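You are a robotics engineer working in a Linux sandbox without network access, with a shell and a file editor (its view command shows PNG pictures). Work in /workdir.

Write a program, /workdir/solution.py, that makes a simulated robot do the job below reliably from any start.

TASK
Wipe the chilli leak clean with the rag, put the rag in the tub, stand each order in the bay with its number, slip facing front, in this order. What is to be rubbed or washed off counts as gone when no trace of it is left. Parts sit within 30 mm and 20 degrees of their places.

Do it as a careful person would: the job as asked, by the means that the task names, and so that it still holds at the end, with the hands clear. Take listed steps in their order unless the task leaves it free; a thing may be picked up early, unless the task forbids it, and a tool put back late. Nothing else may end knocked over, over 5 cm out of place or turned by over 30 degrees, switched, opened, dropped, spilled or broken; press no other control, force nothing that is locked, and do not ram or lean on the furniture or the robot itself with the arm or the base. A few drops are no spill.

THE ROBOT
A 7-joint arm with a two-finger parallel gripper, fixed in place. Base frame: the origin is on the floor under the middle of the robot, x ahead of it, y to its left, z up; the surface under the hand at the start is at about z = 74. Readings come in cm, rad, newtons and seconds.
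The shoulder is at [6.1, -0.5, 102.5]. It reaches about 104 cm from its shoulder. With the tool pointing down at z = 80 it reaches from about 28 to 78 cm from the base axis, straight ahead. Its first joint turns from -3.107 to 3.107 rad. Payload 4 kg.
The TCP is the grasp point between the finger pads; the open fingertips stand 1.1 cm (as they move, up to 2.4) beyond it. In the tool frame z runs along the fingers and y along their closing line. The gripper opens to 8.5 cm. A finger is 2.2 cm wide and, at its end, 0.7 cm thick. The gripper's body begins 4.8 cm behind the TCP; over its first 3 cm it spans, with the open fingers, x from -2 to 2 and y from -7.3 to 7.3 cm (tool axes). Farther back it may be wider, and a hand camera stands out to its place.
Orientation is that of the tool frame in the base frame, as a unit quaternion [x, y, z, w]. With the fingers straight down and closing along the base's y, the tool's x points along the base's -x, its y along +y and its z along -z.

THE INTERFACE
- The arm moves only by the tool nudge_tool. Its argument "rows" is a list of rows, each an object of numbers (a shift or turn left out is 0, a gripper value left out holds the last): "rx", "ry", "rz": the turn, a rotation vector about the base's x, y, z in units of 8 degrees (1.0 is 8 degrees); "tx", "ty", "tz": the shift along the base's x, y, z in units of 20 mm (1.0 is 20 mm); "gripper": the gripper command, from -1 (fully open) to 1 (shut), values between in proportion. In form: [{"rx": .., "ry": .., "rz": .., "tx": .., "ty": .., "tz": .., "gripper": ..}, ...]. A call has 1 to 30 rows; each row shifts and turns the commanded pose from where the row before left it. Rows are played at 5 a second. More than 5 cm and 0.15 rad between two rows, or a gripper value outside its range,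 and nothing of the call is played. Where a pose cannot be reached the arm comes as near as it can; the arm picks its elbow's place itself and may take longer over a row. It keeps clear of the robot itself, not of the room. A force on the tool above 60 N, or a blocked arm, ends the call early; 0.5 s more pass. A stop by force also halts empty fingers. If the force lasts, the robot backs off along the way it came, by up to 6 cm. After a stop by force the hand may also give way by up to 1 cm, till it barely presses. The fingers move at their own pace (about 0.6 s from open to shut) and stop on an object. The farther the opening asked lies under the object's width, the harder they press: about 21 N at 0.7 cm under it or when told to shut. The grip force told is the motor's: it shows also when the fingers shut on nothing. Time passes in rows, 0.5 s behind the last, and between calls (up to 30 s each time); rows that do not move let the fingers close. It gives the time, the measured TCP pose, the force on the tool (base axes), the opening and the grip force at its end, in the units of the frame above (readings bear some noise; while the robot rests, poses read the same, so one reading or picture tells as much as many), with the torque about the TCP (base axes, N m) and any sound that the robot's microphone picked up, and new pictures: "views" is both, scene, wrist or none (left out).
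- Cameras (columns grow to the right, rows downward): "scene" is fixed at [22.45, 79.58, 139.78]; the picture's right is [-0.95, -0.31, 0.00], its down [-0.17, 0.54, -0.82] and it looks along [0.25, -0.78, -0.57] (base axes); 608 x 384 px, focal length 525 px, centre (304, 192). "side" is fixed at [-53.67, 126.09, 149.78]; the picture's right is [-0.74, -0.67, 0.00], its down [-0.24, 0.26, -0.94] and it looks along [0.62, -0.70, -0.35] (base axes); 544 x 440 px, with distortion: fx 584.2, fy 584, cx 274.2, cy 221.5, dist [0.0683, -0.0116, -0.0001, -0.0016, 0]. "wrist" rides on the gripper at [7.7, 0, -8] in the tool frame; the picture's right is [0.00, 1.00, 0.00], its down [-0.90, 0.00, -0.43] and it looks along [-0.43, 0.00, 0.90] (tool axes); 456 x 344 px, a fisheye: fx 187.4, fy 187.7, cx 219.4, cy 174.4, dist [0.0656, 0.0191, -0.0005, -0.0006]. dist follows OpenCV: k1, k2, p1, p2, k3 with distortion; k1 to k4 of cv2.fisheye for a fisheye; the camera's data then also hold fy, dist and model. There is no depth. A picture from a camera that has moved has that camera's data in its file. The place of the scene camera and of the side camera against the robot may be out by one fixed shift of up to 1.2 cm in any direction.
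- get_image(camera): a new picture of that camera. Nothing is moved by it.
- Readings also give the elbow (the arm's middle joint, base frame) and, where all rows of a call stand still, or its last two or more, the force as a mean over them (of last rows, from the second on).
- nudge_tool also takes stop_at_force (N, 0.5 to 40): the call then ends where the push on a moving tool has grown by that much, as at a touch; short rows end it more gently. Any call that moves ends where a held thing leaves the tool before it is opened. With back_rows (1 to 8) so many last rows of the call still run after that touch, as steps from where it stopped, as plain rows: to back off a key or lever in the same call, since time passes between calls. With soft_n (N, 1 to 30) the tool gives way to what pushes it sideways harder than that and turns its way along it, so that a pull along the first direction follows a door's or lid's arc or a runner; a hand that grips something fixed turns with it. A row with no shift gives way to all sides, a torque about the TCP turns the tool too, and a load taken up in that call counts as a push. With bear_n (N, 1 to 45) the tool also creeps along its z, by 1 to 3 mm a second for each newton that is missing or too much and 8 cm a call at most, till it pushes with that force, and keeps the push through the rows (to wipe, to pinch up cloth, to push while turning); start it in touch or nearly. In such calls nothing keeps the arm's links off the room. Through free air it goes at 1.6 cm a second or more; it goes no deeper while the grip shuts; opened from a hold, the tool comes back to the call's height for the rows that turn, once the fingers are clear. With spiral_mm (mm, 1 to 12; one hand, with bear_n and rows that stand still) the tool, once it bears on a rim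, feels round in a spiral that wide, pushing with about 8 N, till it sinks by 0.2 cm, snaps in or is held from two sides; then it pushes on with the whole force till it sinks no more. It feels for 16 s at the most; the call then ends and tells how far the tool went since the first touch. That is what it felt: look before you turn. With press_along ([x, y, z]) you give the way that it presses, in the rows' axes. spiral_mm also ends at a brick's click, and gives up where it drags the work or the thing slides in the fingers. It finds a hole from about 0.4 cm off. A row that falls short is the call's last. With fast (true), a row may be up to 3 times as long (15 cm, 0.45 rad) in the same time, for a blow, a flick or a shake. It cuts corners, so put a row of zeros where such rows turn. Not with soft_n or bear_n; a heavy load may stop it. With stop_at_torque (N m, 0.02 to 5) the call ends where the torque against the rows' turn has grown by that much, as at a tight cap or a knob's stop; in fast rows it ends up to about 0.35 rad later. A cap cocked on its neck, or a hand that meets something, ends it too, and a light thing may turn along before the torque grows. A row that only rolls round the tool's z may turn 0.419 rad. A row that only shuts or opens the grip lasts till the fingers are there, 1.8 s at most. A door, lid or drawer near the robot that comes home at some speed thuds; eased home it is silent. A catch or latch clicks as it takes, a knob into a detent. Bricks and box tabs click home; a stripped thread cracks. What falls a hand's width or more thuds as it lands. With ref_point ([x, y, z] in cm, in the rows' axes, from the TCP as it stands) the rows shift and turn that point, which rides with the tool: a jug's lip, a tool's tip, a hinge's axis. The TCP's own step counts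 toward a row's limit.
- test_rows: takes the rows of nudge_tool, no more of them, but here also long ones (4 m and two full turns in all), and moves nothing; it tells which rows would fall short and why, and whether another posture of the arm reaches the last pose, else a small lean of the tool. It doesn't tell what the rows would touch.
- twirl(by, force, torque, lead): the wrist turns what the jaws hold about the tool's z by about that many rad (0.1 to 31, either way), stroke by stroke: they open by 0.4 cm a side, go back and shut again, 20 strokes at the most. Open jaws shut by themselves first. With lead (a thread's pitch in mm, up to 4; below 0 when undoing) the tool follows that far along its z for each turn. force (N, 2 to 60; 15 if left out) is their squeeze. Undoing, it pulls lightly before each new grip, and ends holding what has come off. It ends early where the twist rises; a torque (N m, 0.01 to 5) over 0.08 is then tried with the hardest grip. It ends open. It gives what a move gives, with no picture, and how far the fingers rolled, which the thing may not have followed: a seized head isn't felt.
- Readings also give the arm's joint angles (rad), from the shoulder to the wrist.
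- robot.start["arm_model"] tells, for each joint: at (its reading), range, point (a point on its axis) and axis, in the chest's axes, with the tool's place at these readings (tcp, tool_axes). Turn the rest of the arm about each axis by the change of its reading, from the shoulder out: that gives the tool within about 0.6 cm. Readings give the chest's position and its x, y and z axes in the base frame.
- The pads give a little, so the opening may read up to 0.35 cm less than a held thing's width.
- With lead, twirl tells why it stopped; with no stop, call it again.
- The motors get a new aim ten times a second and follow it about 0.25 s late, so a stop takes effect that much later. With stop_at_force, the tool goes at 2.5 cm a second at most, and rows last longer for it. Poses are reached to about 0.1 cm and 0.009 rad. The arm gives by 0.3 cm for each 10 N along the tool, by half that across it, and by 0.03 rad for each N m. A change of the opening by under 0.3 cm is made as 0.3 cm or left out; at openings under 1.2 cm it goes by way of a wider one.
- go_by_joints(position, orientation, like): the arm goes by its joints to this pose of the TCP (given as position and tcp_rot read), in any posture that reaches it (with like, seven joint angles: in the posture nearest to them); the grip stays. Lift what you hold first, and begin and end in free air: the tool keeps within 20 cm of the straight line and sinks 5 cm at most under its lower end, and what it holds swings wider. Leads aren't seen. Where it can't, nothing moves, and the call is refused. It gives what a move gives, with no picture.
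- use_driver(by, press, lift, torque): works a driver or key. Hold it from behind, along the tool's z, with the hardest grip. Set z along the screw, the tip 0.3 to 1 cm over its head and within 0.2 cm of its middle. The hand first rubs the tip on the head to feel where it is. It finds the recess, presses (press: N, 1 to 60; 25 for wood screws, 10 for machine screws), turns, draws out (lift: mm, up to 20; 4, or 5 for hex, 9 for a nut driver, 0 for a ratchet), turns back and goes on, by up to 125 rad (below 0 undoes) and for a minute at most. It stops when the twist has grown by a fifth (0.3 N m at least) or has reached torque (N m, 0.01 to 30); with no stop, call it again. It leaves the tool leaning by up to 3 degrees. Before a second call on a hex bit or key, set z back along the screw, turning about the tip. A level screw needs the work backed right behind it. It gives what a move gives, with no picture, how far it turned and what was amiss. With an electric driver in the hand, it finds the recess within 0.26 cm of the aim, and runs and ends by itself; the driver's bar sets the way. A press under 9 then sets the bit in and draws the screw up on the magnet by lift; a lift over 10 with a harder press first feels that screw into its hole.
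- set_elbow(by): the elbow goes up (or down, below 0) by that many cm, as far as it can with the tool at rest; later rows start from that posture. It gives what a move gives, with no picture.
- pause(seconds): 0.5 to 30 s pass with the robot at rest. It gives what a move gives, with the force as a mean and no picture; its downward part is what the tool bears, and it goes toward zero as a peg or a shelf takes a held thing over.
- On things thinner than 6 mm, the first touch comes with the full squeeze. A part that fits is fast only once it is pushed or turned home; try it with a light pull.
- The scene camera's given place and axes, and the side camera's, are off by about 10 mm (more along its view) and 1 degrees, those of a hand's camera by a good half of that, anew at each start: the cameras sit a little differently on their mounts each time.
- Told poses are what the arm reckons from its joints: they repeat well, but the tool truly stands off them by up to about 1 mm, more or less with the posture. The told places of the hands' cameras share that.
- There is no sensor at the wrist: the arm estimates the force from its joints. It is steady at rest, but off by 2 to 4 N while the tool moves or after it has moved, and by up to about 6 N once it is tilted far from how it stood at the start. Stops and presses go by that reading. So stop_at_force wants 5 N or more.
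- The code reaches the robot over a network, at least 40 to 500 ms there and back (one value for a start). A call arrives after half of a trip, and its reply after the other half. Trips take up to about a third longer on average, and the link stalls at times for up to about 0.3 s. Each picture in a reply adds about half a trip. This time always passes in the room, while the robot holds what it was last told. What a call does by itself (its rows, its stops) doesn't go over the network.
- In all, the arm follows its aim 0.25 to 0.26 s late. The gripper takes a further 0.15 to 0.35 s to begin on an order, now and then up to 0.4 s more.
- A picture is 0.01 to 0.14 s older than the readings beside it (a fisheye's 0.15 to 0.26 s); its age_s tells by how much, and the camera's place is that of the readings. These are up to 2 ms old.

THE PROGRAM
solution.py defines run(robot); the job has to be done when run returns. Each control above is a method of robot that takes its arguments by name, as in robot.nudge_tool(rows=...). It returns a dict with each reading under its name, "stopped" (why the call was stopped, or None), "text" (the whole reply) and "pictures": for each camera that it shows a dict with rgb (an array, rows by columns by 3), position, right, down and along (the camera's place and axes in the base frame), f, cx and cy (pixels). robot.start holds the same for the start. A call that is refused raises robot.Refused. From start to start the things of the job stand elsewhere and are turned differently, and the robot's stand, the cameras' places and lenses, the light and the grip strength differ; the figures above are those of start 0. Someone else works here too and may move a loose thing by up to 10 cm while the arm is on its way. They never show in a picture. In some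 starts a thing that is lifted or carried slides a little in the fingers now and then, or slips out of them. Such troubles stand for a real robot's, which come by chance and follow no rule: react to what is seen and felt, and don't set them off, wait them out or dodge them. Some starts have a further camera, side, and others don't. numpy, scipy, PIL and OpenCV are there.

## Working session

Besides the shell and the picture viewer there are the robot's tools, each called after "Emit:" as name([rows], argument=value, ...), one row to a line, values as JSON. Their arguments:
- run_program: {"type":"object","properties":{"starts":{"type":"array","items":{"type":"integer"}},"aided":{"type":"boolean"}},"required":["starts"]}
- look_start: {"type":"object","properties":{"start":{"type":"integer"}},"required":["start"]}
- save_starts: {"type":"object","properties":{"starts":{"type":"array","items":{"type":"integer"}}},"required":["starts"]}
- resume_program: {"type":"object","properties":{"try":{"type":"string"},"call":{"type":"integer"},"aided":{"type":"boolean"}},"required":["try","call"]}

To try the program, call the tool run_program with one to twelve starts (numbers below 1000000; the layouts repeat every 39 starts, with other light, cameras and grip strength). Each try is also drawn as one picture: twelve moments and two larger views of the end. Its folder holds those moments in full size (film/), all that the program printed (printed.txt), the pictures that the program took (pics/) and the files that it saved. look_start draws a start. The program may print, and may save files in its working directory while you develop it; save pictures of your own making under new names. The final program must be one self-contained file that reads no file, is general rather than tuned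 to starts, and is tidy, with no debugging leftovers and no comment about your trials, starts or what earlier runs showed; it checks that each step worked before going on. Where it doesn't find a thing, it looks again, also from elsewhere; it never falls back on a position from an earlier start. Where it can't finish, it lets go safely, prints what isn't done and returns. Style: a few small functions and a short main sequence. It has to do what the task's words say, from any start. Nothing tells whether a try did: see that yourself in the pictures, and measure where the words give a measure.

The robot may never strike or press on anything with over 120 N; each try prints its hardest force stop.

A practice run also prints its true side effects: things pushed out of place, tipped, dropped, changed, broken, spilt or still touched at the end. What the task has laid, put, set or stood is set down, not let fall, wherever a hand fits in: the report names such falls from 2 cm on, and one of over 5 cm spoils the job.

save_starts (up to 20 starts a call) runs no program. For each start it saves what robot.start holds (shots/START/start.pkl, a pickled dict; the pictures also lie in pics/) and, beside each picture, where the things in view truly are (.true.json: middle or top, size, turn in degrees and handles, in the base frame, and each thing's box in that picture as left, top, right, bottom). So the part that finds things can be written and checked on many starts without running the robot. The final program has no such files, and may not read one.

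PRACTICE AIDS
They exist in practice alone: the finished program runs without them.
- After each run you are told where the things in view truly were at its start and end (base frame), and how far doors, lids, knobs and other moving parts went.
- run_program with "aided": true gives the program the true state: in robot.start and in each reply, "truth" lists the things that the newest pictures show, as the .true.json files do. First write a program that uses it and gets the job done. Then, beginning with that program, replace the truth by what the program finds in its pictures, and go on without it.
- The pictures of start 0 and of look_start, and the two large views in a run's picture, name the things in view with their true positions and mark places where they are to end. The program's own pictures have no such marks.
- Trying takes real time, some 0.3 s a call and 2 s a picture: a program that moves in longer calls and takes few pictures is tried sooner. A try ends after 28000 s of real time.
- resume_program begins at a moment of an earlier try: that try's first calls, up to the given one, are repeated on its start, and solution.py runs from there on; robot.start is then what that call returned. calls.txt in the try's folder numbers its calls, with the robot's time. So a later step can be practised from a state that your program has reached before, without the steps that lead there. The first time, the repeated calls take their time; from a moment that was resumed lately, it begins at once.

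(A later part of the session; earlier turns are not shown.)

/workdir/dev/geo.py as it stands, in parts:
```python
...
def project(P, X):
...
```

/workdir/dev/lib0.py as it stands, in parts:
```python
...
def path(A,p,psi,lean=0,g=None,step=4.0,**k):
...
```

View /workdir/dev/a.png

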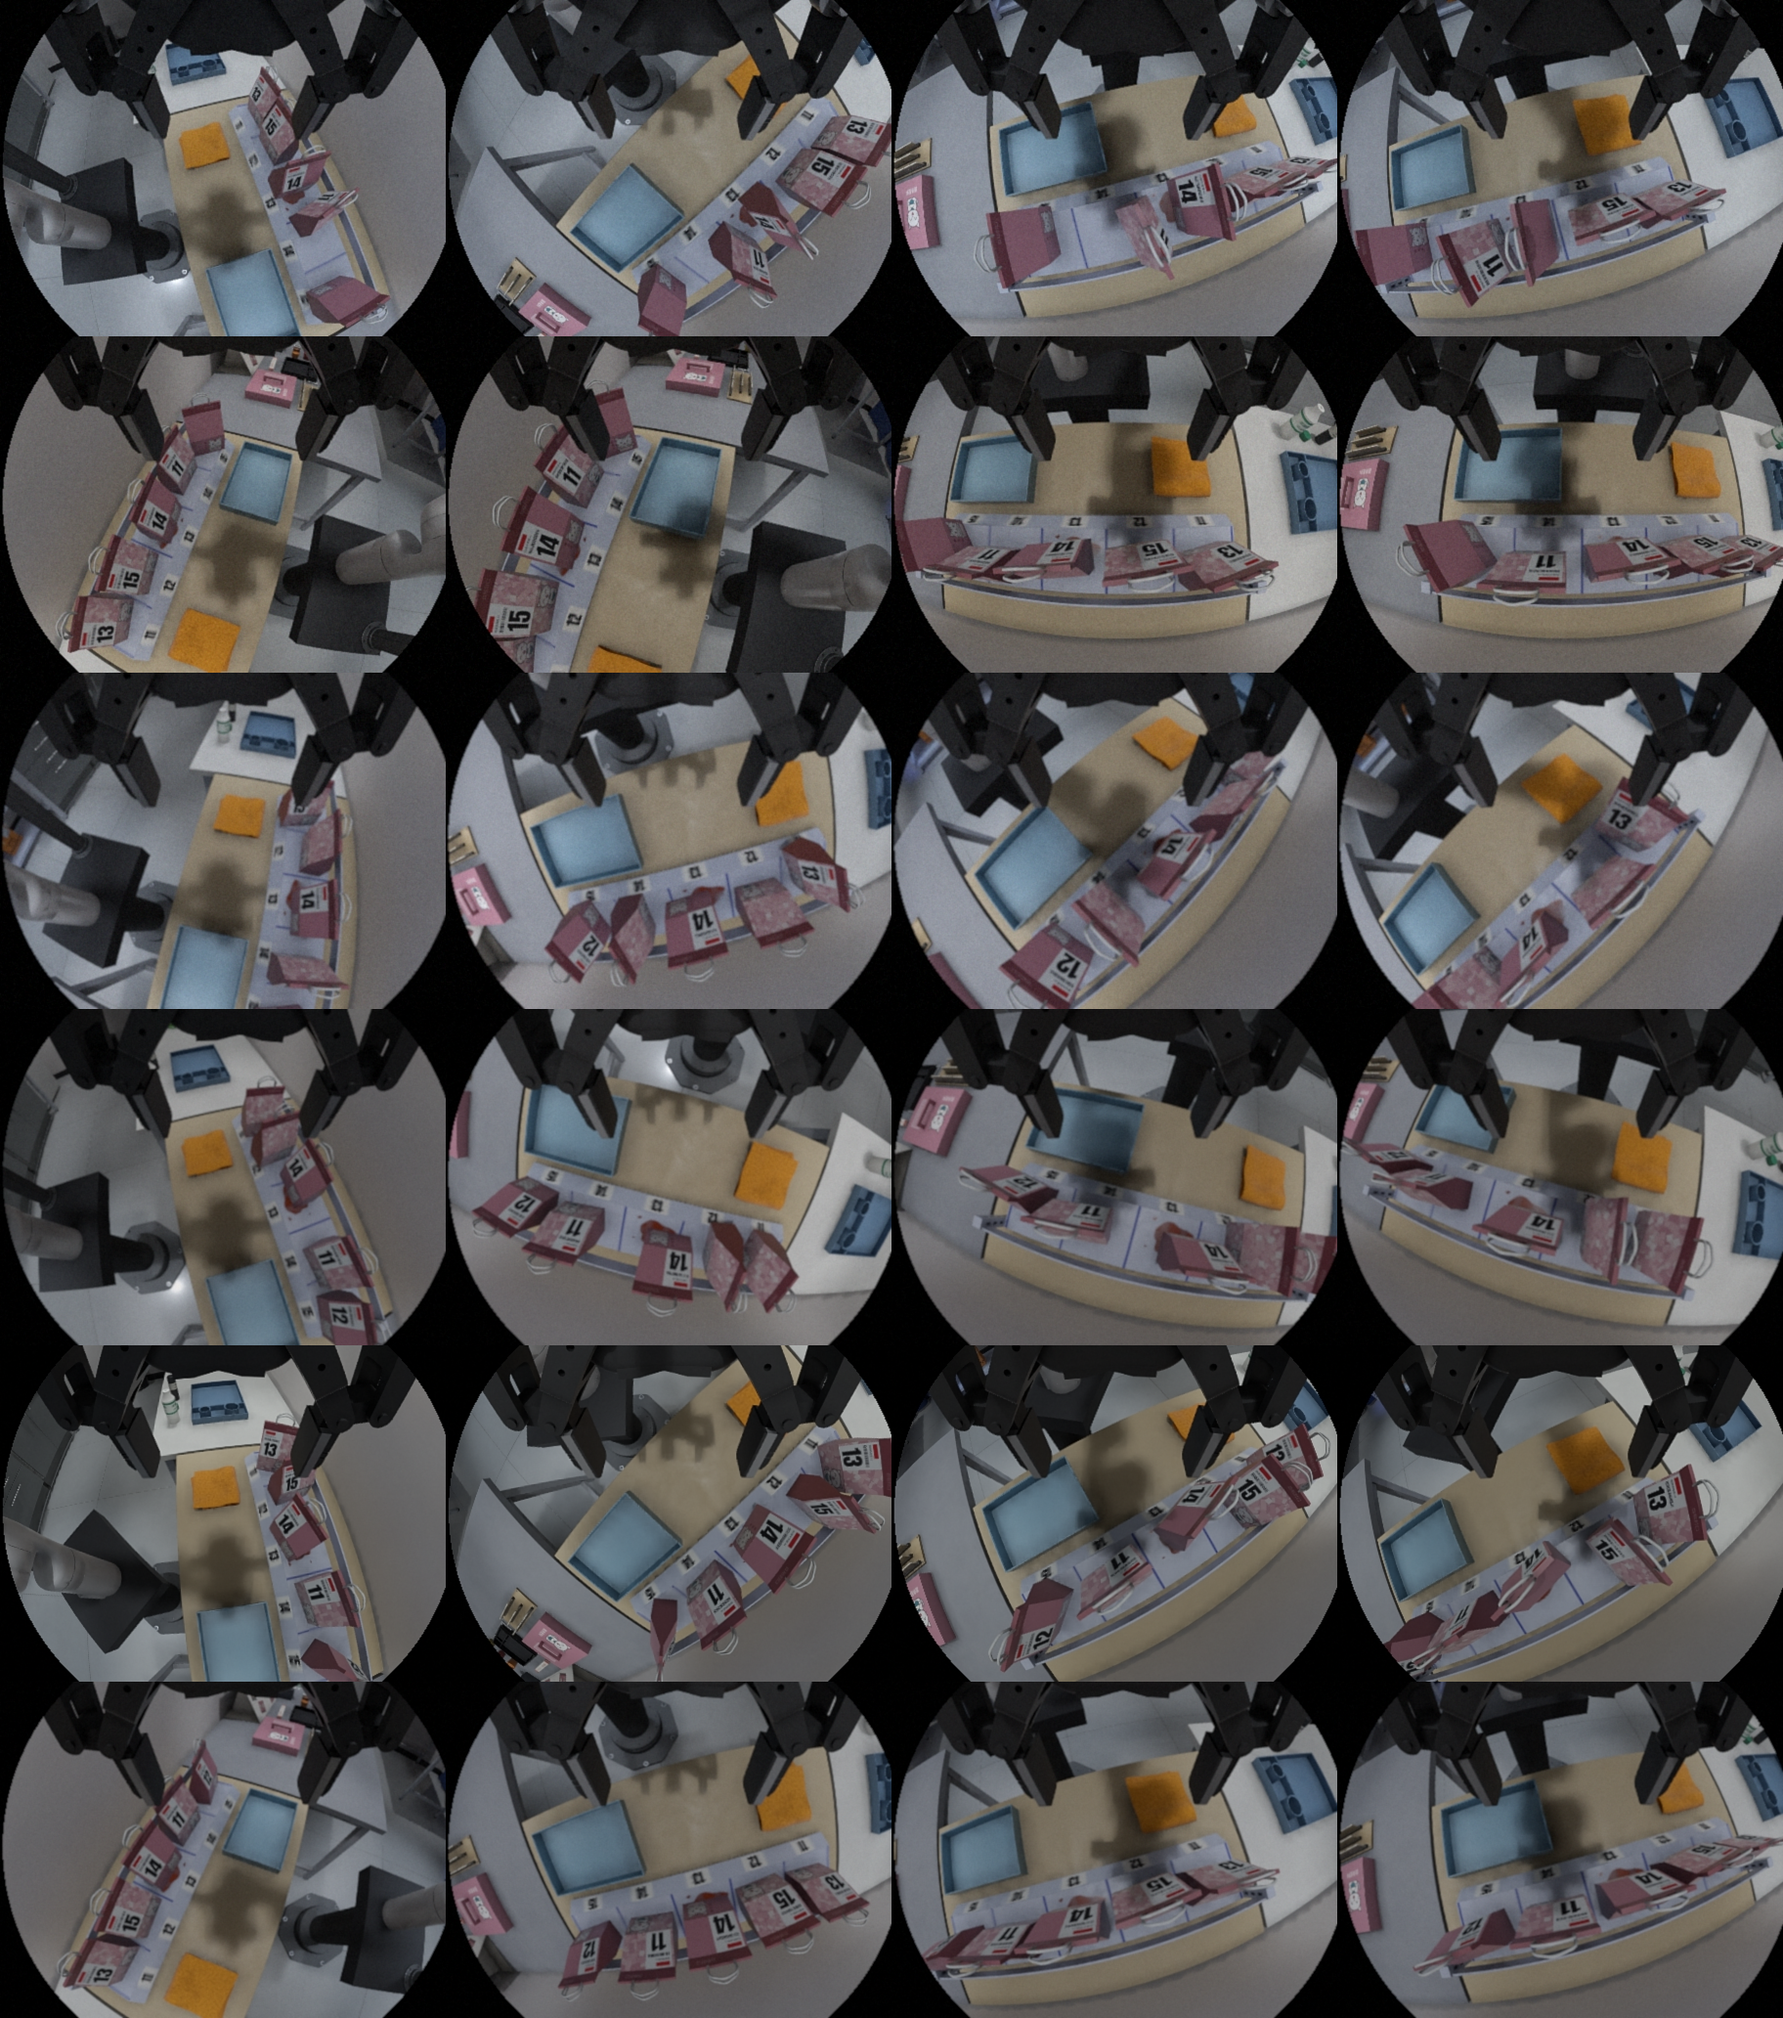

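```bash
cd /workdir; cat > dev/data.py <<'E'
import pickle,json,numpy as np,glob,re
from scipy.spatial.transform import Rotation
def Rz(a): return Rotation.from_euler('z',a,degrees=True).as_matrix()
NUM={'eleven':11,'twelve':12,'thirteen':13,'fourteen':14,'fifteen':15}
def truth(s):
    s%=39; T={}
    for c in ('scene','wrist','side'):
        for t in json.load(open(f'/workdir/shots/{s}/pics/000_{c}.true.json'))['things']:
            if 'centre' in t: T[t['name']]=t
    L=T['chilli leak']; h=L['yaw']+90; o=np.array(L['centre'])+Rz(h)@[1.6,-1.2,0]; o[2]=0
    bags={}
    for n,t in T.items():
        if 'order' in n:
            p=(np.array(t['centre'])-o)@Rz(h); bags[NUM[n.split()[1]]]=(p[0],p[1],(t['yaw']+90-h+180)%360-180)
    return o,h,bags
E
python3 - <<'E'
import sys; sys.path.insert(0,'dev')
from geo import *; from data import *
np.set_printoptions(precision=2,suppress=True,linewidth=200)
tiles=[]
for s in range(40):
    d=pickle.load(open(f'shots/{s}/start.pkl','rb')); o,h,bags=truth(s)
    out=[]
    for cam in ('wrist','scene'):
        P=d['pictures'][cam]; im=cv2.GaussianBlur(P['rgb'].astype(np.float32),(0,0),1)
        def samp(X):
            uv=project(P,np.array(X)@Rz(h).T+o).round().astype(int); k=(uv[:,0]>=0)&(uv[:,1]>=0)&(uv[:,0]<im.shape[1])&(uv[:,1]<im.shape[0])
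            c=im[uv[k,1],uv[k,0]]+4; c=c[c[:,1]>35]
            return np.median(np.c_[np.log(c[:,0]/c[:,1]),np.log(c[:,2]/c[:,1]),c[:,1]/100],0) if len(c) else np.zeros(3)
        out+=[samp([[x,y,74] for x in range(-28,-12) for y in range(-7,13)]),samp([[-7,y+k,76.5] for y in (-18.75,-6.25,6.25,18.75) for k in (-1,0,1)])]
        if cam=='wrist': out+=[samp([[17.5,y,z] for y in range(-30,30) for z in (80,90,100)])]
    print(s,*out)
E
```

```text
0 [ 0.06 -0.17  1.38] [-0.05  0.09  1.44] [ 0.02 -0.    1.17] [ 0.08 -0.17  1.44] [-0.04  0.09  1.5 ]
1 [ 0.1  -0.19  1.35] [-0.    0.08  1.29] [ 0.07 -0.04  1.1 ] [ 0.04 -0.13  1.2 ] [-0.04  0.04  1.27]
2 [ 0.07 -0.15  0.84] [-0.07  0.12  1.37] [0.01 0.03 1.08] [ 0.1  -0.18  0.71] [-0.05  0.11  1.22]
3 [ 0.12 -0.21  1.26] [-0.    0.05  1.29] [ 0.08 -0.05  1.01] [ 0.12 -0.22  1.17] [-0.01  0.07  1.17]
4 [ 0.08 -0.2   0.75] [-0.06  0.09  1.3 ] [ 0.02 -0.01  1.05] [ 0.09 -0.22  0.7 ] [-0.05  0.08  1.17]
5 [ 0.1 -0.2  0.8] [-0.03  0.08  1.14] [ 0.04 -0.02  0.93] [ 0.1 -0.2  1. ] [-0.02  0.06  0.93]
6 [ 0.09 -0.16  1.26] [-0.03  0.09  1.29] [ 0.04 -0.    1.  ] [ 0.06 -0.15  1.2 ] [-0.07  0.13  1.29]
7 [ 0.1  -0.16  1.17] [-0.03  0.11  1.23] [0.04 0.01 0.97] [ 0.1  -0.18  1.23] [-0.03  0.1   1.28]
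8 [ 0.1  -0.18  1.47] [0.   0.07 1.52] [ 0.07 -0.02  1.14] [ 0.09 -0.2   1.31] [-0.02  0.06  1.36]
9 [ 0.08 -0.15  1.35] [-0.05  0.12  1.4 ] [0.02 0.02 1.15] [ 0.09 -0.16  1.33] [-0.    0.1   1.32]
10 [ 0.09 -0.19  1.16] [-0.04  0.08  1.2 ] [ 0.04 -0.02  0.93] [ 0.09 -0.18  1.25] [-0.03  0.1   1.26]
11 [ 0.09 -0.18  1.32] [-0.02  0.08  1.37] [ 0.06 -0.03  1.08] [ 0.1  -0.19  1.44] [ 0.1  -0.17  1.17]
12 [ 0.02 -0.08  1.28] [-0.09  0.17  1.31] [-0.03  0.08  1.07] [ 0.13 -0.18  1.33] [0.04 0.04 1.31]
13 [ 0.05 -0.16  1.27] [-0.06  0.09  1.34] [0.01 0.01 1.03] [ 0.09 -0.2   1.12] [-0.04  0.08  1.19]
14 [ 0.07 -0.13  1.27] [-0.05  0.14  1.3 ] [0.02 0.05 1.01] [ 0.07 -0.13  1.4 ] [-0.05  0.14  1.49]
15 [ 0.05 -0.12  1.4 ] [-0.06  0.12  1.47] [0.14 0.06 0.54] [ 0.09 -0.21  1.13] [-0.04  0.06  1.23]
16 [ 0.11 -0.22  0.74] [-0.03  0.07  1.24] [ 0.04 -0.04  1.01] [ 0.1  -0.16  0.78] [ 0.08 -0.13  1.1 ]
17 [ 0.1  -0.18  1.11] [-0.02  0.09  1.17] [0.06 0.01 0.94] [ 0.09 -0.17  1.1 ] [-0.02  0.09  1.13]
18 [ 0.08 -0.19  1.28] [-0.05  0.07  1.27] [ 0.03 -0.03  1.03] [ 0.09 -0.15  1.1 ] [-0.04  0.12  1.11]
19 [ 0.07 -0.18  0.77] [-0.07  0.11  1.27] [0.01 0.01 0.98] [ 0.08 -0.17  0.75] [-0.06  0.12  1.27]
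20 [ 0.05 -0.16  1.29] [-0.06  0.1   1.32] [ 0.01 -0.    1.06] [ 0.1  -0.22  1.22] [ 0.09 -0.21  0.89]
21 [ 0.06 -0.18  1.39] [-0.05  0.07  1.44] [ 0.03 -0.03  1.16] [ 0.13 -0.22  1.37] [0.02 0.05 1.4 ]
22 [ 0.04 -0.12  1.43] [-0.08  0.13  1.46] [-0.    0.03  1.21] [ 0.06 -0.12  1.35] [-0.06  0.13  1.37]
23 [ 0.05 -0.11  1.47] [-0.05  0.12  1.55] [0.03 0.06 1.08] [ 0.05 -0.14  1.28] [-0.06  0.11  1.33]
24 [ 0.08 -0.16  1.16] [-0.04  0.1   1.2 ] [0.03 0.   0.96] [ 0.05 -0.16  1.18] [-0.08  0.12  1.24]
25 [ 0.02 -0.15  1.21] [-0.1   0.11  1.27] [-0.01  0.03  0.77] [ 0.09 -0.16  1.22] [ 0.05 -0.07  0.87]
26 [ 0.04 -0.15  1.37] [-0.08  0.1   1.37] [-0.01 -0.    1.07] [ 0.07 -0.19  1.16] [-0.05  0.09  1.2 ]
27 [ 0.09 -0.19  1.42] [-0.02  0.06  1.45] [ 0.05 -0.04  1.15] [ 0.12 -0.21  1.35] [0.   0.07 1.39]
28 [ 0.02 -0.12  1.21] [-0.1   0.13  1.26] [-0.03  0.04  0.99] [ 0.05 -0.15  1.31] [-0.02 -0.    1.15]
29 [ 0.07 -0.14  1.28] [-0.06  0.11  1.3 ] [0.02 0.02 1.07] [ 0.07 -0.18  1.21] [-0.05  0.09  1.31]
30 [ 0.04 -0.16  1.42] [-0.07  0.09  1.48] [-0.    0.01  1.16] [ 0.1  -0.18  1.29] [0.29 0.07 0.84]
31 [ 0.09 -0.16  1.01] [-0.04  0.1   1.05] [ 0.04 -0.    0.81] [ 0.1  -0.18  1.13] [-0.03  0.08  1.22]
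32 [ 0.08 -0.19  1.28] [-0.03  0.06  1.33] [ 0.05 -0.04  1.04] [ 0.07 -0.2   1.39] [-0.05  0.07  1.46]
33 [ 0.07 -0.18  1.45] [-0.03  0.07  1.5 ] [ 0.1  -0.01  1.  ] [ 0.08 -0.18  1.18] [-0.04  0.09  1.24]
34 [ 0.08 -0.18  1.25] [-0.05  0.09  1.29] [ 0.03 -0.03  1.06] [ 0.08 -0.16  1.09] [0.21 0.08 0.78]
35 [ 0.04 -0.14  1.37] [-0.07  0.12  1.35] [0.   0.02 1.1 ] [ 0.11 -0.2   1.27] [0.03 0.07 0.52]
36 [ 0.13 -0.22  1.14] [0.01 0.05 1.21] [ 0.08 -0.05  0.95] [ 0.1  -0.19  1.17] [-0.03  0.09  1.22]
37 [-0.04 -0.1   1.4 ] [-0.16  0.16  1.46] [-0.09  0.07  1.14] [ 0.09 -0.16  1.27] [-0.03  0.09  1.31]
38 [ 0.08 -0.15  1.22] [-0.04  0.09  1.27] [0.03 0.02 0.97] [ 0.08 -0.13  1.3 ] [-0.04  0.12  1.33]
39 [ 0.1  -0.18  1.13] [-0.01  0.08  0.94] [ 0.05 -0.02  0.9 ] [ 0.03 -0.16  1.2 ] [-0.1   0.12  1.  ]
```

```bash
cd /workdir; ls; ls dev runs; cat dev/geo.py dev/data.py dev/core1.py dev/showlog.py; cat solution.py | tail -60
```

```text
dev
pics
runs
shots
solution.py
start0
dev:
a.png
b.png
core1.py
data.py
geo.py
lib0.py
mont.py
showlog.py

runs:
003_start0
004_start0
005_start0
006_start0
007_start1
007_start11
007_start15
007_start2
007_start24
007_start3
007_start30
007_start34
007_start35
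007_start38
007_start5
007_start9
import numpy as np, cv2, pickle
def project(P, X):
    X=np.asarray(X,float); d=X-P['position']
    x=d@P['right']; y=d@P['down']; z=d@P['along']
    if P.get('model')=='fisheye':
        r=np.hypot(x,y)+1e-9; t=np.arctan2(r,z); k=P['dist']; t2=t*t
        s=t*(1+t2*(k[0]+t2*(k[1]+t2*(k[2]+t2*k[3]))))/r
        return np.stack([P['cx']+P['f']*s*x,P['cy']+P['fy']*s*y],-1)
    a=x/z;b=y/z
    if 'dist' in P:
        k=P['dist']; r2=a*a+b*b; s=1+k[0]*r2+k[1]*r2*r2
        a,b=a*s+2*k[2]*a*b+k[3]*(r2+2*a*a), b*s+k[2]*(r2+2*b*b)+2*k[3]*a*b
    return np.stack([P['cx']+P['f']*a,P['cy']+P.get('fy',P['f'])*b],-1)
def ray(P,uv):
    uv=np.asarray(uv,float); a=(uv[...,0]-P['cx'])/P['f']; b=(uv[...,1]-P['cy'])/P.get('fy',P['f'])
    if P.get('model')=='fisheye':
        rd=np.hypot(a,b)+1e-9; t=rd.copy(); k=P['dist']
        for _ in range(20):
            t2=t*t; t=rd/(1+t2*(k[0]+t2*(k[1]+t2*(k[2]+t2*k[3]))))
        v=np.stack([a/rd*np.sin(t),b/rd*np.sin(t),np.cos(t)],-1)
    else: v=np.stack([a,b,np.ones_like(a)],-1)
    v=v@np.array([P['right'],P['down'],P['along']]); return v/np.linalg.norm(v,axis=-1,keepdims=True)
def plane(P,o,u,v,nu,nv):
    X=np.array(o,float)+np.arange(nu)[None,:,None]*np.array(u,float)+np.arange(nv)[:,None,None]*np.array(v,float)
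    m=project(P,X).astype(np.float32)
    return cv2.remap(P['rgb'],m[...,0],m[...,1],cv2.INTER_CUBIC)
def grid(im,o1,o2,s,step=5,d1=1,d2=1):
    im=im.copy()
    for i in range(im.shape[1]):
        v=o1+d1*i*s
        if abs(v/step-round(v/step))*step<s/2: im[::4,i]=(0,255,0); cv2.putText(im,f'{v:.0f}',(i+2,10),0,0.35,(255,255,0))
    for j in range(im.shape[0]):
        v=o2+d2*j*s
        if abs(v/step-round(v/step))*step<s/2: im[j,::4]=(0,255,0); cv2.putText(im,f'{v:.0f}',(2,j-2),0,0.35,(255,255,0))
    return im
import pickle,json,numpy as np,glob,re
from scipy.spatial.transform import Rotation
def Rz(a): return Rotation.from_euler('z',a,degrees=True).as_matrix()
NUM={'eleven':11,'twelve':12,'thirteen':13,'fourteen':14,'fifteen':15}
def truth(s):
    s%=39; T={}
    for c in ('scene','wrist','side'):
        for t in json.load(open(f'/workdir/shots/{s}/pics/000_{c}.true.json'))['things']:
            if 'centre' in t: T[t['name']]=t
    L=T['chilli leak']; h=L['yaw']+90; o=np.array(L['centre'])+Rz(h)@[1.6,-1.2,0]; o[2]=0
    bags={}
    for n,t in T.items():
        if 'order' in n:
            p=(np.array(t['centre'])-o)@Rz(h); bags[NUM[n.split()[1]]]=(p[0],p[1],(t['yaw']+90-h+180)%360-180)
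    return o,h,bags
import numpy as np, cv2, pickle
from scipy.spatial.transform import Rotation
TABLE, SHELF = 74.0, 77.7
SHOULDER = np.array([6.0, 0.0, 102.5])
UPPER_ARM, FOREARM, WRIST = 42.1, 31.4, 31.0
EYE = np.array([7.7, 0.0, -8.0])

def wrap(a, period=360):
    return (a + period / 2) % period - period / 2

def about_z(a):
    return Rotation.from_euler('z', a, degrees=True).as_matrix()

def tool_axes(yaw, lean):
    a, b = np.broadcast_arrays(np.radians(yaw), np.radians(lean))
    x = np.stack([np.cos(a) * np.cos(b), np.sin(a) * np.cos(b), np.sin(b)], -1)
    z = np.stack([np.cos(a) * np.sin(b), np.sin(a) * np.sin(b), -np.cos(b)], -1)
    return np.stack([x, np.cross(z, x), z], -1)

class Arm:
    def __init__(self, robot):
        self.robot, self.state = robot, robot.start
        self.origin, self.heading = np.zeros(3), 0.0
    @property
    def place(self):
        return (np.array(self.state['position']) - self.origin) @ about_z(self.heading)
    @property
    def axes(self):
        return about_z(-self.heading) @ Rotation.from_quat(self.state['tcp_rot']).as_matrix()
    @property
    def shoulder(self):
        return (SHOULDER - self.origin) @ about_z(self.heading)
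    def bearing(self, p):
        d = np.asarray(p)[..., :2] - self.shoulder[:2]
        return np.degrees(np.arctan2(d[..., 1], d[..., 0]))
    @property
    def pose(self):
        R, out = self.axes, self.bearing(self.place)
        yaw = out + wrap(np.degrees(np.arctan2(R[0, 1], -R[1, 1])) - out)
        return np.array([*self.place, yaw, np.degrees(np.arcsin(R[2, 0]))])
    def reaches(self, pose):
        pose = np.asarray(pose, float)
        R = tool_axes(pose[..., 3], pose[..., 4])
        w = pose[..., :3] - WRIST * R[..., 2] - self.shoulder
        d = np.linalg.norm(w, axis=-1)
        rise = np.arcsin(w[..., 2] / d) - np.arccos(np.clip((FOREARM**2 + d * d - UPPER_ARM**2) / (2 * FOREARM * d), -1, 1))
        out = np.arctan2(w[..., 1], w[..., 0])
        fore = np.stack([np.cos(out) * np.cos(rise), np.sin(out) * np.cos(rise), np.sin(rise)], -1)
        f = np.einsum('...i,...ij->...j', fore, R)
        bend, roll = np.degrees(np.arccos(f[..., 2])), np.degrees(np.arctan2(f[..., 1], f[..., 0]))
        turn = pose[..., 3] - self.bearing(pose)
        return (d > 30) & (d < 72.6) & (bend > 22) & (bend < 110) & (abs(roll) < 145) & (abs(turn) < 150)
    def run(self, poses, step=4.5, grip=None, **options):
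        rows, last, R0, B = [], self.pose, self.axes, about_z(self.heading)
        for goal in np.atleast_2d(poses):
            d = goal - last
            n = int(max(np.linalg.norm(d[:3]) / step, np.linalg.norm(d[3:]) / 7.5)) + 1
            for i in range(1, n + 1):
                R1 = tool_axes(*(last + d * i / n)[3:])
                turn = B @ Rotation.from_matrix(R1 @ R0.T).as_rotvec(degrees=True) / 8
                rows.append(dict(zip(('tx', 'ty', 'tz', 'rx', 'ry', 'rz'), map(float, [*(B @ d[:3] / n / 2), *turn]))))
                R0 = R1
            last = goal
        if grip is not None: rows[0]['gripper'] = float(grip)
        for i in range(0, len(rows), 30):
            self.state = self.robot.nudge_tool(rows=rows[i:i + 30], **options)
            if self.state['stopped']: break
        o=self.state
        print('run',np.round(last,1),'err',np.round(self.pose-last,1),o['stopped'],'F',o['contact_force'],'w',o['grip_width'],'q',np.round(o['joint angles'],2),'el',o['elbow'][2],'t',o['time'])
        return self.state['stopped']
    def viewpoint(self, eye, target, floor=100):
        yaw, lean = (g.ravel() for g in np.meshgrid(np.arange(-180., 181, 15), np.arange(0., 41, 5)))
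        R = tool_axes(yaw, lean)
        poses = np.column_stack([np.asarray(eye) - R @ EYE, yaw, lean])
        v = (np.asarray(target, float) - eye) @ R
        v /= np.linalg.norm(v, axis=1, keepdims=True)
        across, along = np.degrees(np.arcsin(v[:, 1])), np.degrees(np.arctan2(v[:, 0], v[:, 2]))
        cost = np.hypot(across / 2, along + 12) + 0.06 * abs(yaw - self.pose[3]) + 0.05 * lean
        cost[~self.reaches(poses) | (poses[:, 2] < floor)] = np.inf
        return poses[cost.argmin()] if np.isfinite(cost.min()) else None
LOG=[]
def pic(arm,cam='wrist',tag=''):
    o=arm.robot.get_image(camera=cam); P=o['pictures'][cam]
    LOG.append(dict(P,cam=cam,truth=o.get('truth'),tcp=np.array(arm.state['position']),rot=arm.state['tcp_rot'],tag=tag,w=arm.state['grip_width']))
    pickle.dump(LOG,open('log.pkl','wb'))
    return LOG[-1]
import pickle,sys,cv2,numpy as np
L=pickle.load(open(sys.argv[1],'rb')); out=sys.argv[2]; cols=int(sys.argv[3]); sc=float(sys.argv[4]); ids=list(map(int,sys.argv[5:])) or range(len(L))
ims=[]
for i in ids:
    im=L[i]['rgb'][:,:,::-1].copy()
    if L[i].get('model')=='fisheye': im=im[::-1,::-1].copy()
    im=cv2.resize(im,None,fx=sc,fy=sc,interpolation=cv2.INTER_CUBIC)
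    cv2.putText(im,str(i),(5,20),0,0.7,(0,255,255),2); ims.append(im)
H=max(i.shape[0] for i in ims);W=max(i.shape[1] for i in ims)
ims=[cv2.copyMakeBorder(i,0,H-i.shape[0],0,W-i.shape[1],0) for i in ims]
while len(ims)%cols: ims.append(ims[0]*0)
cv2.imwrite(out,np.vstack([np.hstack(ims[i:i+cols]) for i in range(0,len(ims),cols)]))
        rise = np.arcsin(w[..., 2] / d) - np.arccos(np.clip((FOREARM**2 + d * d - UPPER_ARM**2) / (2 * FOREARM * d), -1, 1))
        out = np.arctan2(w[..., 1], w[..., 0])
        fore = np.stack([np.cos(out) * np.cos(rise), np.sin(out) * np.cos(rise), np.sin(rise)], -1)
        f = np.einsum('...i,...ij->...j', fore, R)
        bend, roll = np.degrees(np.arccos(f[..., 2])), np.degrees(np.arctan2(f[..., 1], f[..., 0]))
        turn = pose[..., 3] - self.bearing(pose)
        return (d > 30) & (d < 72.6) & (bend > 22) & (bend < 110) & (abs(roll) < 145) & (abs(turn) < 150)
    def run(self, poses, step=4.5, grip=None, **options):
        rows, last, R0, B = [], self.pose, self.axes, about_z(self.heading)
        for goal in np.atleast_2d(poses):
            d = goal - last
            n = int(max(np.linalg.norm(d[:3]) / step, np.linalg.norm(d[3:]) / 7.5)) + 1
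            for i in range(1, n + 1):
                R1 = tool_axes(*(last + d * i / n)[3:])
                turn = B @ Rotation.from_matrix(R1 @ R0.T).as_rotvec(degrees=True) / 8
                rows.append(dict(zip(('tx', 'ty', 'tz', 'rx', 'ry', 'rz'), map(float, [*(B @ d[:3] / n / 2), *turn]))))
                R0 = R1
            last = goal
        if grip is not None: rows[0]['gripper'] = float(grip)
        for i in range(0, len(rows), 30):
            self.state = self.robot.nudge_tool(rows=rows[i:i + 30], **options)
            if self.state['stopped']: break
        o=self.state
        print('run',np.round(last,1),'err',np.round(self.pose-last,1),o['stopped'],'F',o['contact_force'],'w',o['grip_width'],'q',np.round(o['joint angles'],2),'el',o['elbow'][2],'t',o['time'])
        return self.state['stopped']
    def viewpoint(self, eye, target, floor=100):
        yaw, lean = (g.ravel() for g in np.meshgrid(np.arange(-180., 181, 15), np.arange(0., 41, 5)))
        R = tool_axes(yaw, lean)
        poses = np.column_stack([np.asarray(eye) - R @ EYE, yaw, lean])
        v = (np.asarray(target, float) - eye) @ R
        v /= np.linalg.norm(v, axis=1, keepdims=True)
        across, along = np.degrees(np.arcsin(v[:, 1])), np.degrees(np.arctan2(v[:, 0], v[:, 2]))
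        cost = np.hypot(across / 2, along + 12) + 0.06 * abs(yaw - self.pose[3]) + 0.05 * lean
        cost[~self.reaches(poses) | (poses[:, 2] < floor)] = np.inf
        return poses[cost.argmin()] if np.isfinite(cost.min()) else None
LOG=[]
def pic(arm,cam='wrist',tag=''):
    o=arm.robot.get_image(camera=cam); P=o['pictures'][cam]
    LOG.append(dict(P,cam=cam,truth=o.get('truth'),tcp=np.array(arm.state['position']),rot=arm.state['tcp_rot'],tag=tag,w=arm.state['grip_width']))
    pickle.dump(LOG,open('log.pkl','wb'))
    return LOG[-1]
def run(robot):
    arm=Arm(robot)
    T={x['name']:x for x in robot.start['truth'] if 'centre' in x}
    L=T['chilli leak']; h=L['yaw']+90; o=np.array(L['centre'])+about_z(h)@[1.6,-1.2,0]; o[2]=0
    p=arm.place; r=p[:2]-SHOULDER[:2]; q=np.array([*(SHOULDER[:2]+r/np.linalg.norm(r)*38),114])
    rows=[dict(zip(('tx','ty','tz'),map(float,(q-p)/2/5)))]*5
    arm.state=robot.nudge_tool(rows=rows); pic(arm,tag='raised'); print(arm.state['joint angles'])
    arm.origin,arm.heading=o,h
    goal=np.array([-18,0,112.]); az=np.radians(h+arm.bearing(goal))
    side=np.sign(arm.state['joint angles'][6])
    yaw=np.degrees(az)+side*100
    arm.state=robot.go_by_joints(position=(o+about_z(h)@goal).tolist(),orientation=Rotation.from_matrix(tool_axes(yaw,0)).as_quat().tolist(),like=[float(az),0.3,0,1.5,0,1.4,float(side*1.75)])
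    print(arm.state['stopped'],arm.state['joint angles'],arm.pose,arm.state['time']); pic(arm,tag='home')
    V=[((-24,-side*18,112),(-3,-side*20,82)),((-24,0,112),(-3,0,82)),((-24,side*18,112),(-3,side*20,82))]
    V+=[((-5,side*y,112),(-4,side*y,80)) for y in (26,9,-9,-26)]
    for e,t in V:
        p=arm.viewpoint(np.array(e,float),t)
        if p is None: print('none',e); continue
        arm.run(p); pic(arm,tag='survey')
```

View /workdir/start0/pics/000_scene.png

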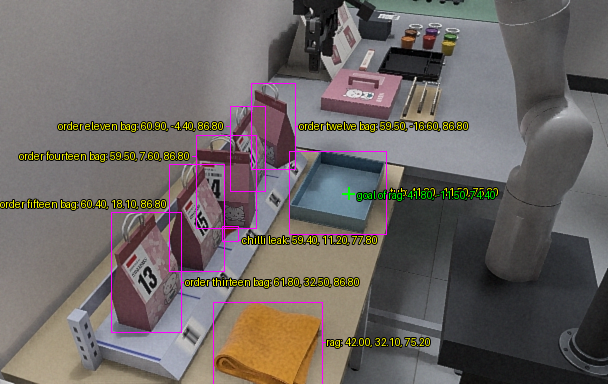

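```bash
cd /workdir; python3 dev/showlog.py runs/007_start5/log.pkl dev/a.png 3 1.2; python3 - <<'E'
import sys; sys.path.insert(0,'dev')
from data import *
for s in range(39):
    o,h,b=truth(s); print(s,np.round(o[:2],1),round(h),' '.join('%d:(%.0f,%.0f,%.0f)'%(n,*b[n]) for n in (13,15,14,11,12) if n in b))
E
```

```text
0 [61. 10.] 0 13:(1,22,1) 15:(-1,8,3) 14:(-2,-2,-79) 11:(-0,-14,4) 12:(-2,-27,63)
1 [71. -5.] 0 13:(0,24,6) 15:(0,9,1) 14:(0,-2,-108) 11:(-1,-11,104) 12:(-4,-23,-100)
2 [61. -5.] 0 13:(0,25,3) 15:(-1,14,4) 14:(-2,3,88) 11:(0,-7,-79) 12:(-3,-26,89)
3 [71.  0.] 0 13:(0,26,-169) 15:(0,12,5) 14:(-1,-1,148) 11:(-2,-13,-116) 12:(0,-25,-5)
4 [66. 15.] 0 13:(-1,24,-1) 15:(-0,12,7) 14:(1,-0,-9) 11:(-0,-14,0) 12:(-0,-27,-128)
5 [56.  5.] 0 13:(0,24,12) 15:(-1,12,9) 14:(-1,-1,7) 11:(1,-14,1) 12:(-1,-27,128)
6 [61.  0.] 0 13:(0,25,3) 15:(-2,13,-104) 14:(-1,-0,-8) 11:(-1,-13,0) 12:(-1,-25,-5)
7 [61.  5.] 0 13:(-3,24,81) 15:(-1,14,4) 14:(1,1,-1) 11:(-1,-14,99) 12:(-3,-28,4)
8 [71.  0.] 0 13:(-1,29,13) 15:(-1,15,-13) 14:(-1,3,54) 11:(-0,-12,3) 12:(-1,-24,132)
9 [61. 15.] 0 13:(-4,23,105) 15:(1,12,177) 14:(-0,-3,5) 11:(-2,-15,90) 12:(-2,-26,-79)
10 [56. 15.] 0 13:(-1,23,-78) 15:(0,12,5) 14:(0,0,-6) 11:(1,-11,2) 12:(0,-25,-5)
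11 [ 46.7 -32.5] -45 13:(-2,28,101) 15:(0,12,10) 14:(1,-0,-4) 11:(1,-12,-1) 12:(0,-24,-7)
12 [61. -5.] 0 13:(-2,26,-141) 15:(1,14,1) 14:(-2,2,109) 11:(-2,-11,-104) 12:(-1,-26,-10)
13 [71.  0.] 0 13:(1,26,2) 15:(-0,13,2) 14:(0,-1,-3) 11:(0,-12,4) 12:(-0,-24,-3)
14 [66. 10.] 0 13:(1,24,0) 15:(-1,12,2) 14:(0,-1,-4) 11:(-0,-17,6) 12:(0,-29,8)
15 [ 46.7 -39.6] -45 13:(-0,25,3) 15:(0,13,7) 14:(1,1,-8) 11:(-1,-11,-1) 12:(1,-22,-90)
16 [61.  0.] 0 13:(-1,25,4) 15:(0,12,5) 14:(-2,2,-105) 11:(1,-12,-178) 12:(-3,-22,-89)
17 [61.  0.] 0 13:(1,25,1) 15:(0,12,5) 14:(-3,-0,58) 11:(0,-13,-5) 12:(-2,-24,96)
18 [61. 10.] 0 13:(-2,27,-2) 15:(0,15,80) 14:(-1,-4,-10) 11:(-1,-15,-103) 12:(-2,-25,-83)
19 [61.  0.] 0 13:(-2,25,-44) 15:(0,12,5) 14:(0,-1,2) 11:(0,-13,1) 12:(1,-25,-169)
20 [61. 10.] 0 13:(1,24,7) 15:(-1,12,2) 14:(0,0,-3) 11:(-3,-12,-75) 12:(1,-27,-159)
21 [66. 10.] 0 13:(-4,25,-14) 15:(0,12,5) 14:(1,1,-4) 11:(0,-12,4) 12:(0,-25,-5)
22 [61.  5.] 0 13:(-2,24,114) 15:(-2,11,114) 14:(0,0,-3) 11:(-0,-12,9) 12:(0,-27,172)
23 [66. 15.] 0 13:(-0,23,-86) 15:(-1,13,4) 14:(0,1,4) 11:(0,-16,-100) 12:(-2,-26,-77)
24 [71. -5.] 0 13:(-3,24,-95) 15:(-3,15,-83) 14:(0,4,1) 11:(-1,-15,6) 12:(-3,-27,-8)
25 [66.  0.] 0 13:(-1,27,147) 15:(-1,14,8) 14:(-1,2,1) 11:(-1,-15,5) 12:(1,-27,162)
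26 [ 43.1 -36.1] -45 13:(1,24,2) 15:(0,13,5) 14:(0,-1,-5) 11:(2,-12,-175) 12:(-0,-25,-7)
27 [56. -5.] 0 13:(-2,25,-28) 15:(0,12,-1) 14:(-0,-0,-2) 11:(0,-13,-6) 12:(-4,-27,-5)
28 [61. 15.] 0 13:(2,26,0) 15:(-1,12,4) 14:(0,0,-3) 11:(1,-13,-1) 12:(-2,-26,-99)
29 [61.  0.] 0 13:(-1,23,4) 15:(-1,12,-1) 14:(0,0,-3) 11:(1,-17,7) 12:(-2,-29,85)
30 [56.  5.] 0 13:(-1,27,-133) 15:(-0,14,7) 14:(-0,1,-69) 11:(-0,-11,105) 12:(-0,-22,81)
31 [66. 10.] 0 13:(-1,24,1) 15:(0,12,12) 14:(1,-0,-7) 11:(-1,-13,0) 12:(-1,-24,-174)
32 [56.  0.] 0 13:(0,24,1) 15:(0,12,5) 14:(0,-1,-5) 11:(0,-12,4) 12:(0,-25,-5)
33 [66. 10.] 0 13:(-3,23,32) 15:(0,9,11) 14:(-0,-2,63) 11:(-1,-15,-44) 12:(-1,-27,-105)
34 [ 43.2 -36.1] -45 13:(-1,26,67) 15:(-0,16,101) 14:(-3,3,17) 11:(-1,-12,7) 12:(-1,-26,-139)
35 [56.  5.] 0 13:(-1,26,-87) 15:(-2,11,-97) 14:(0,1,3) 11:(-1,-12,5) 12:(0,-25,-5)
36 [61. 10.] 0 13:(-4,26,-178) 15:(1,13,6) 14:(1,0,0) 11:(0,-13,0) 12:(0,-25,-5)
37 [ 39.6 -39.6] -45 13:(0,25,3) 15:(-3,14,-171) 14:(-1,1,-25) 11:(-1,-13,5) 12:(0,-25,-5)
38 [71. 10.] 0 13:(-0,23,-4) 15:(-1,12,5) 14:(0,0,-3) 11:(1,-12,-3) 12:(1,-26,11)
```

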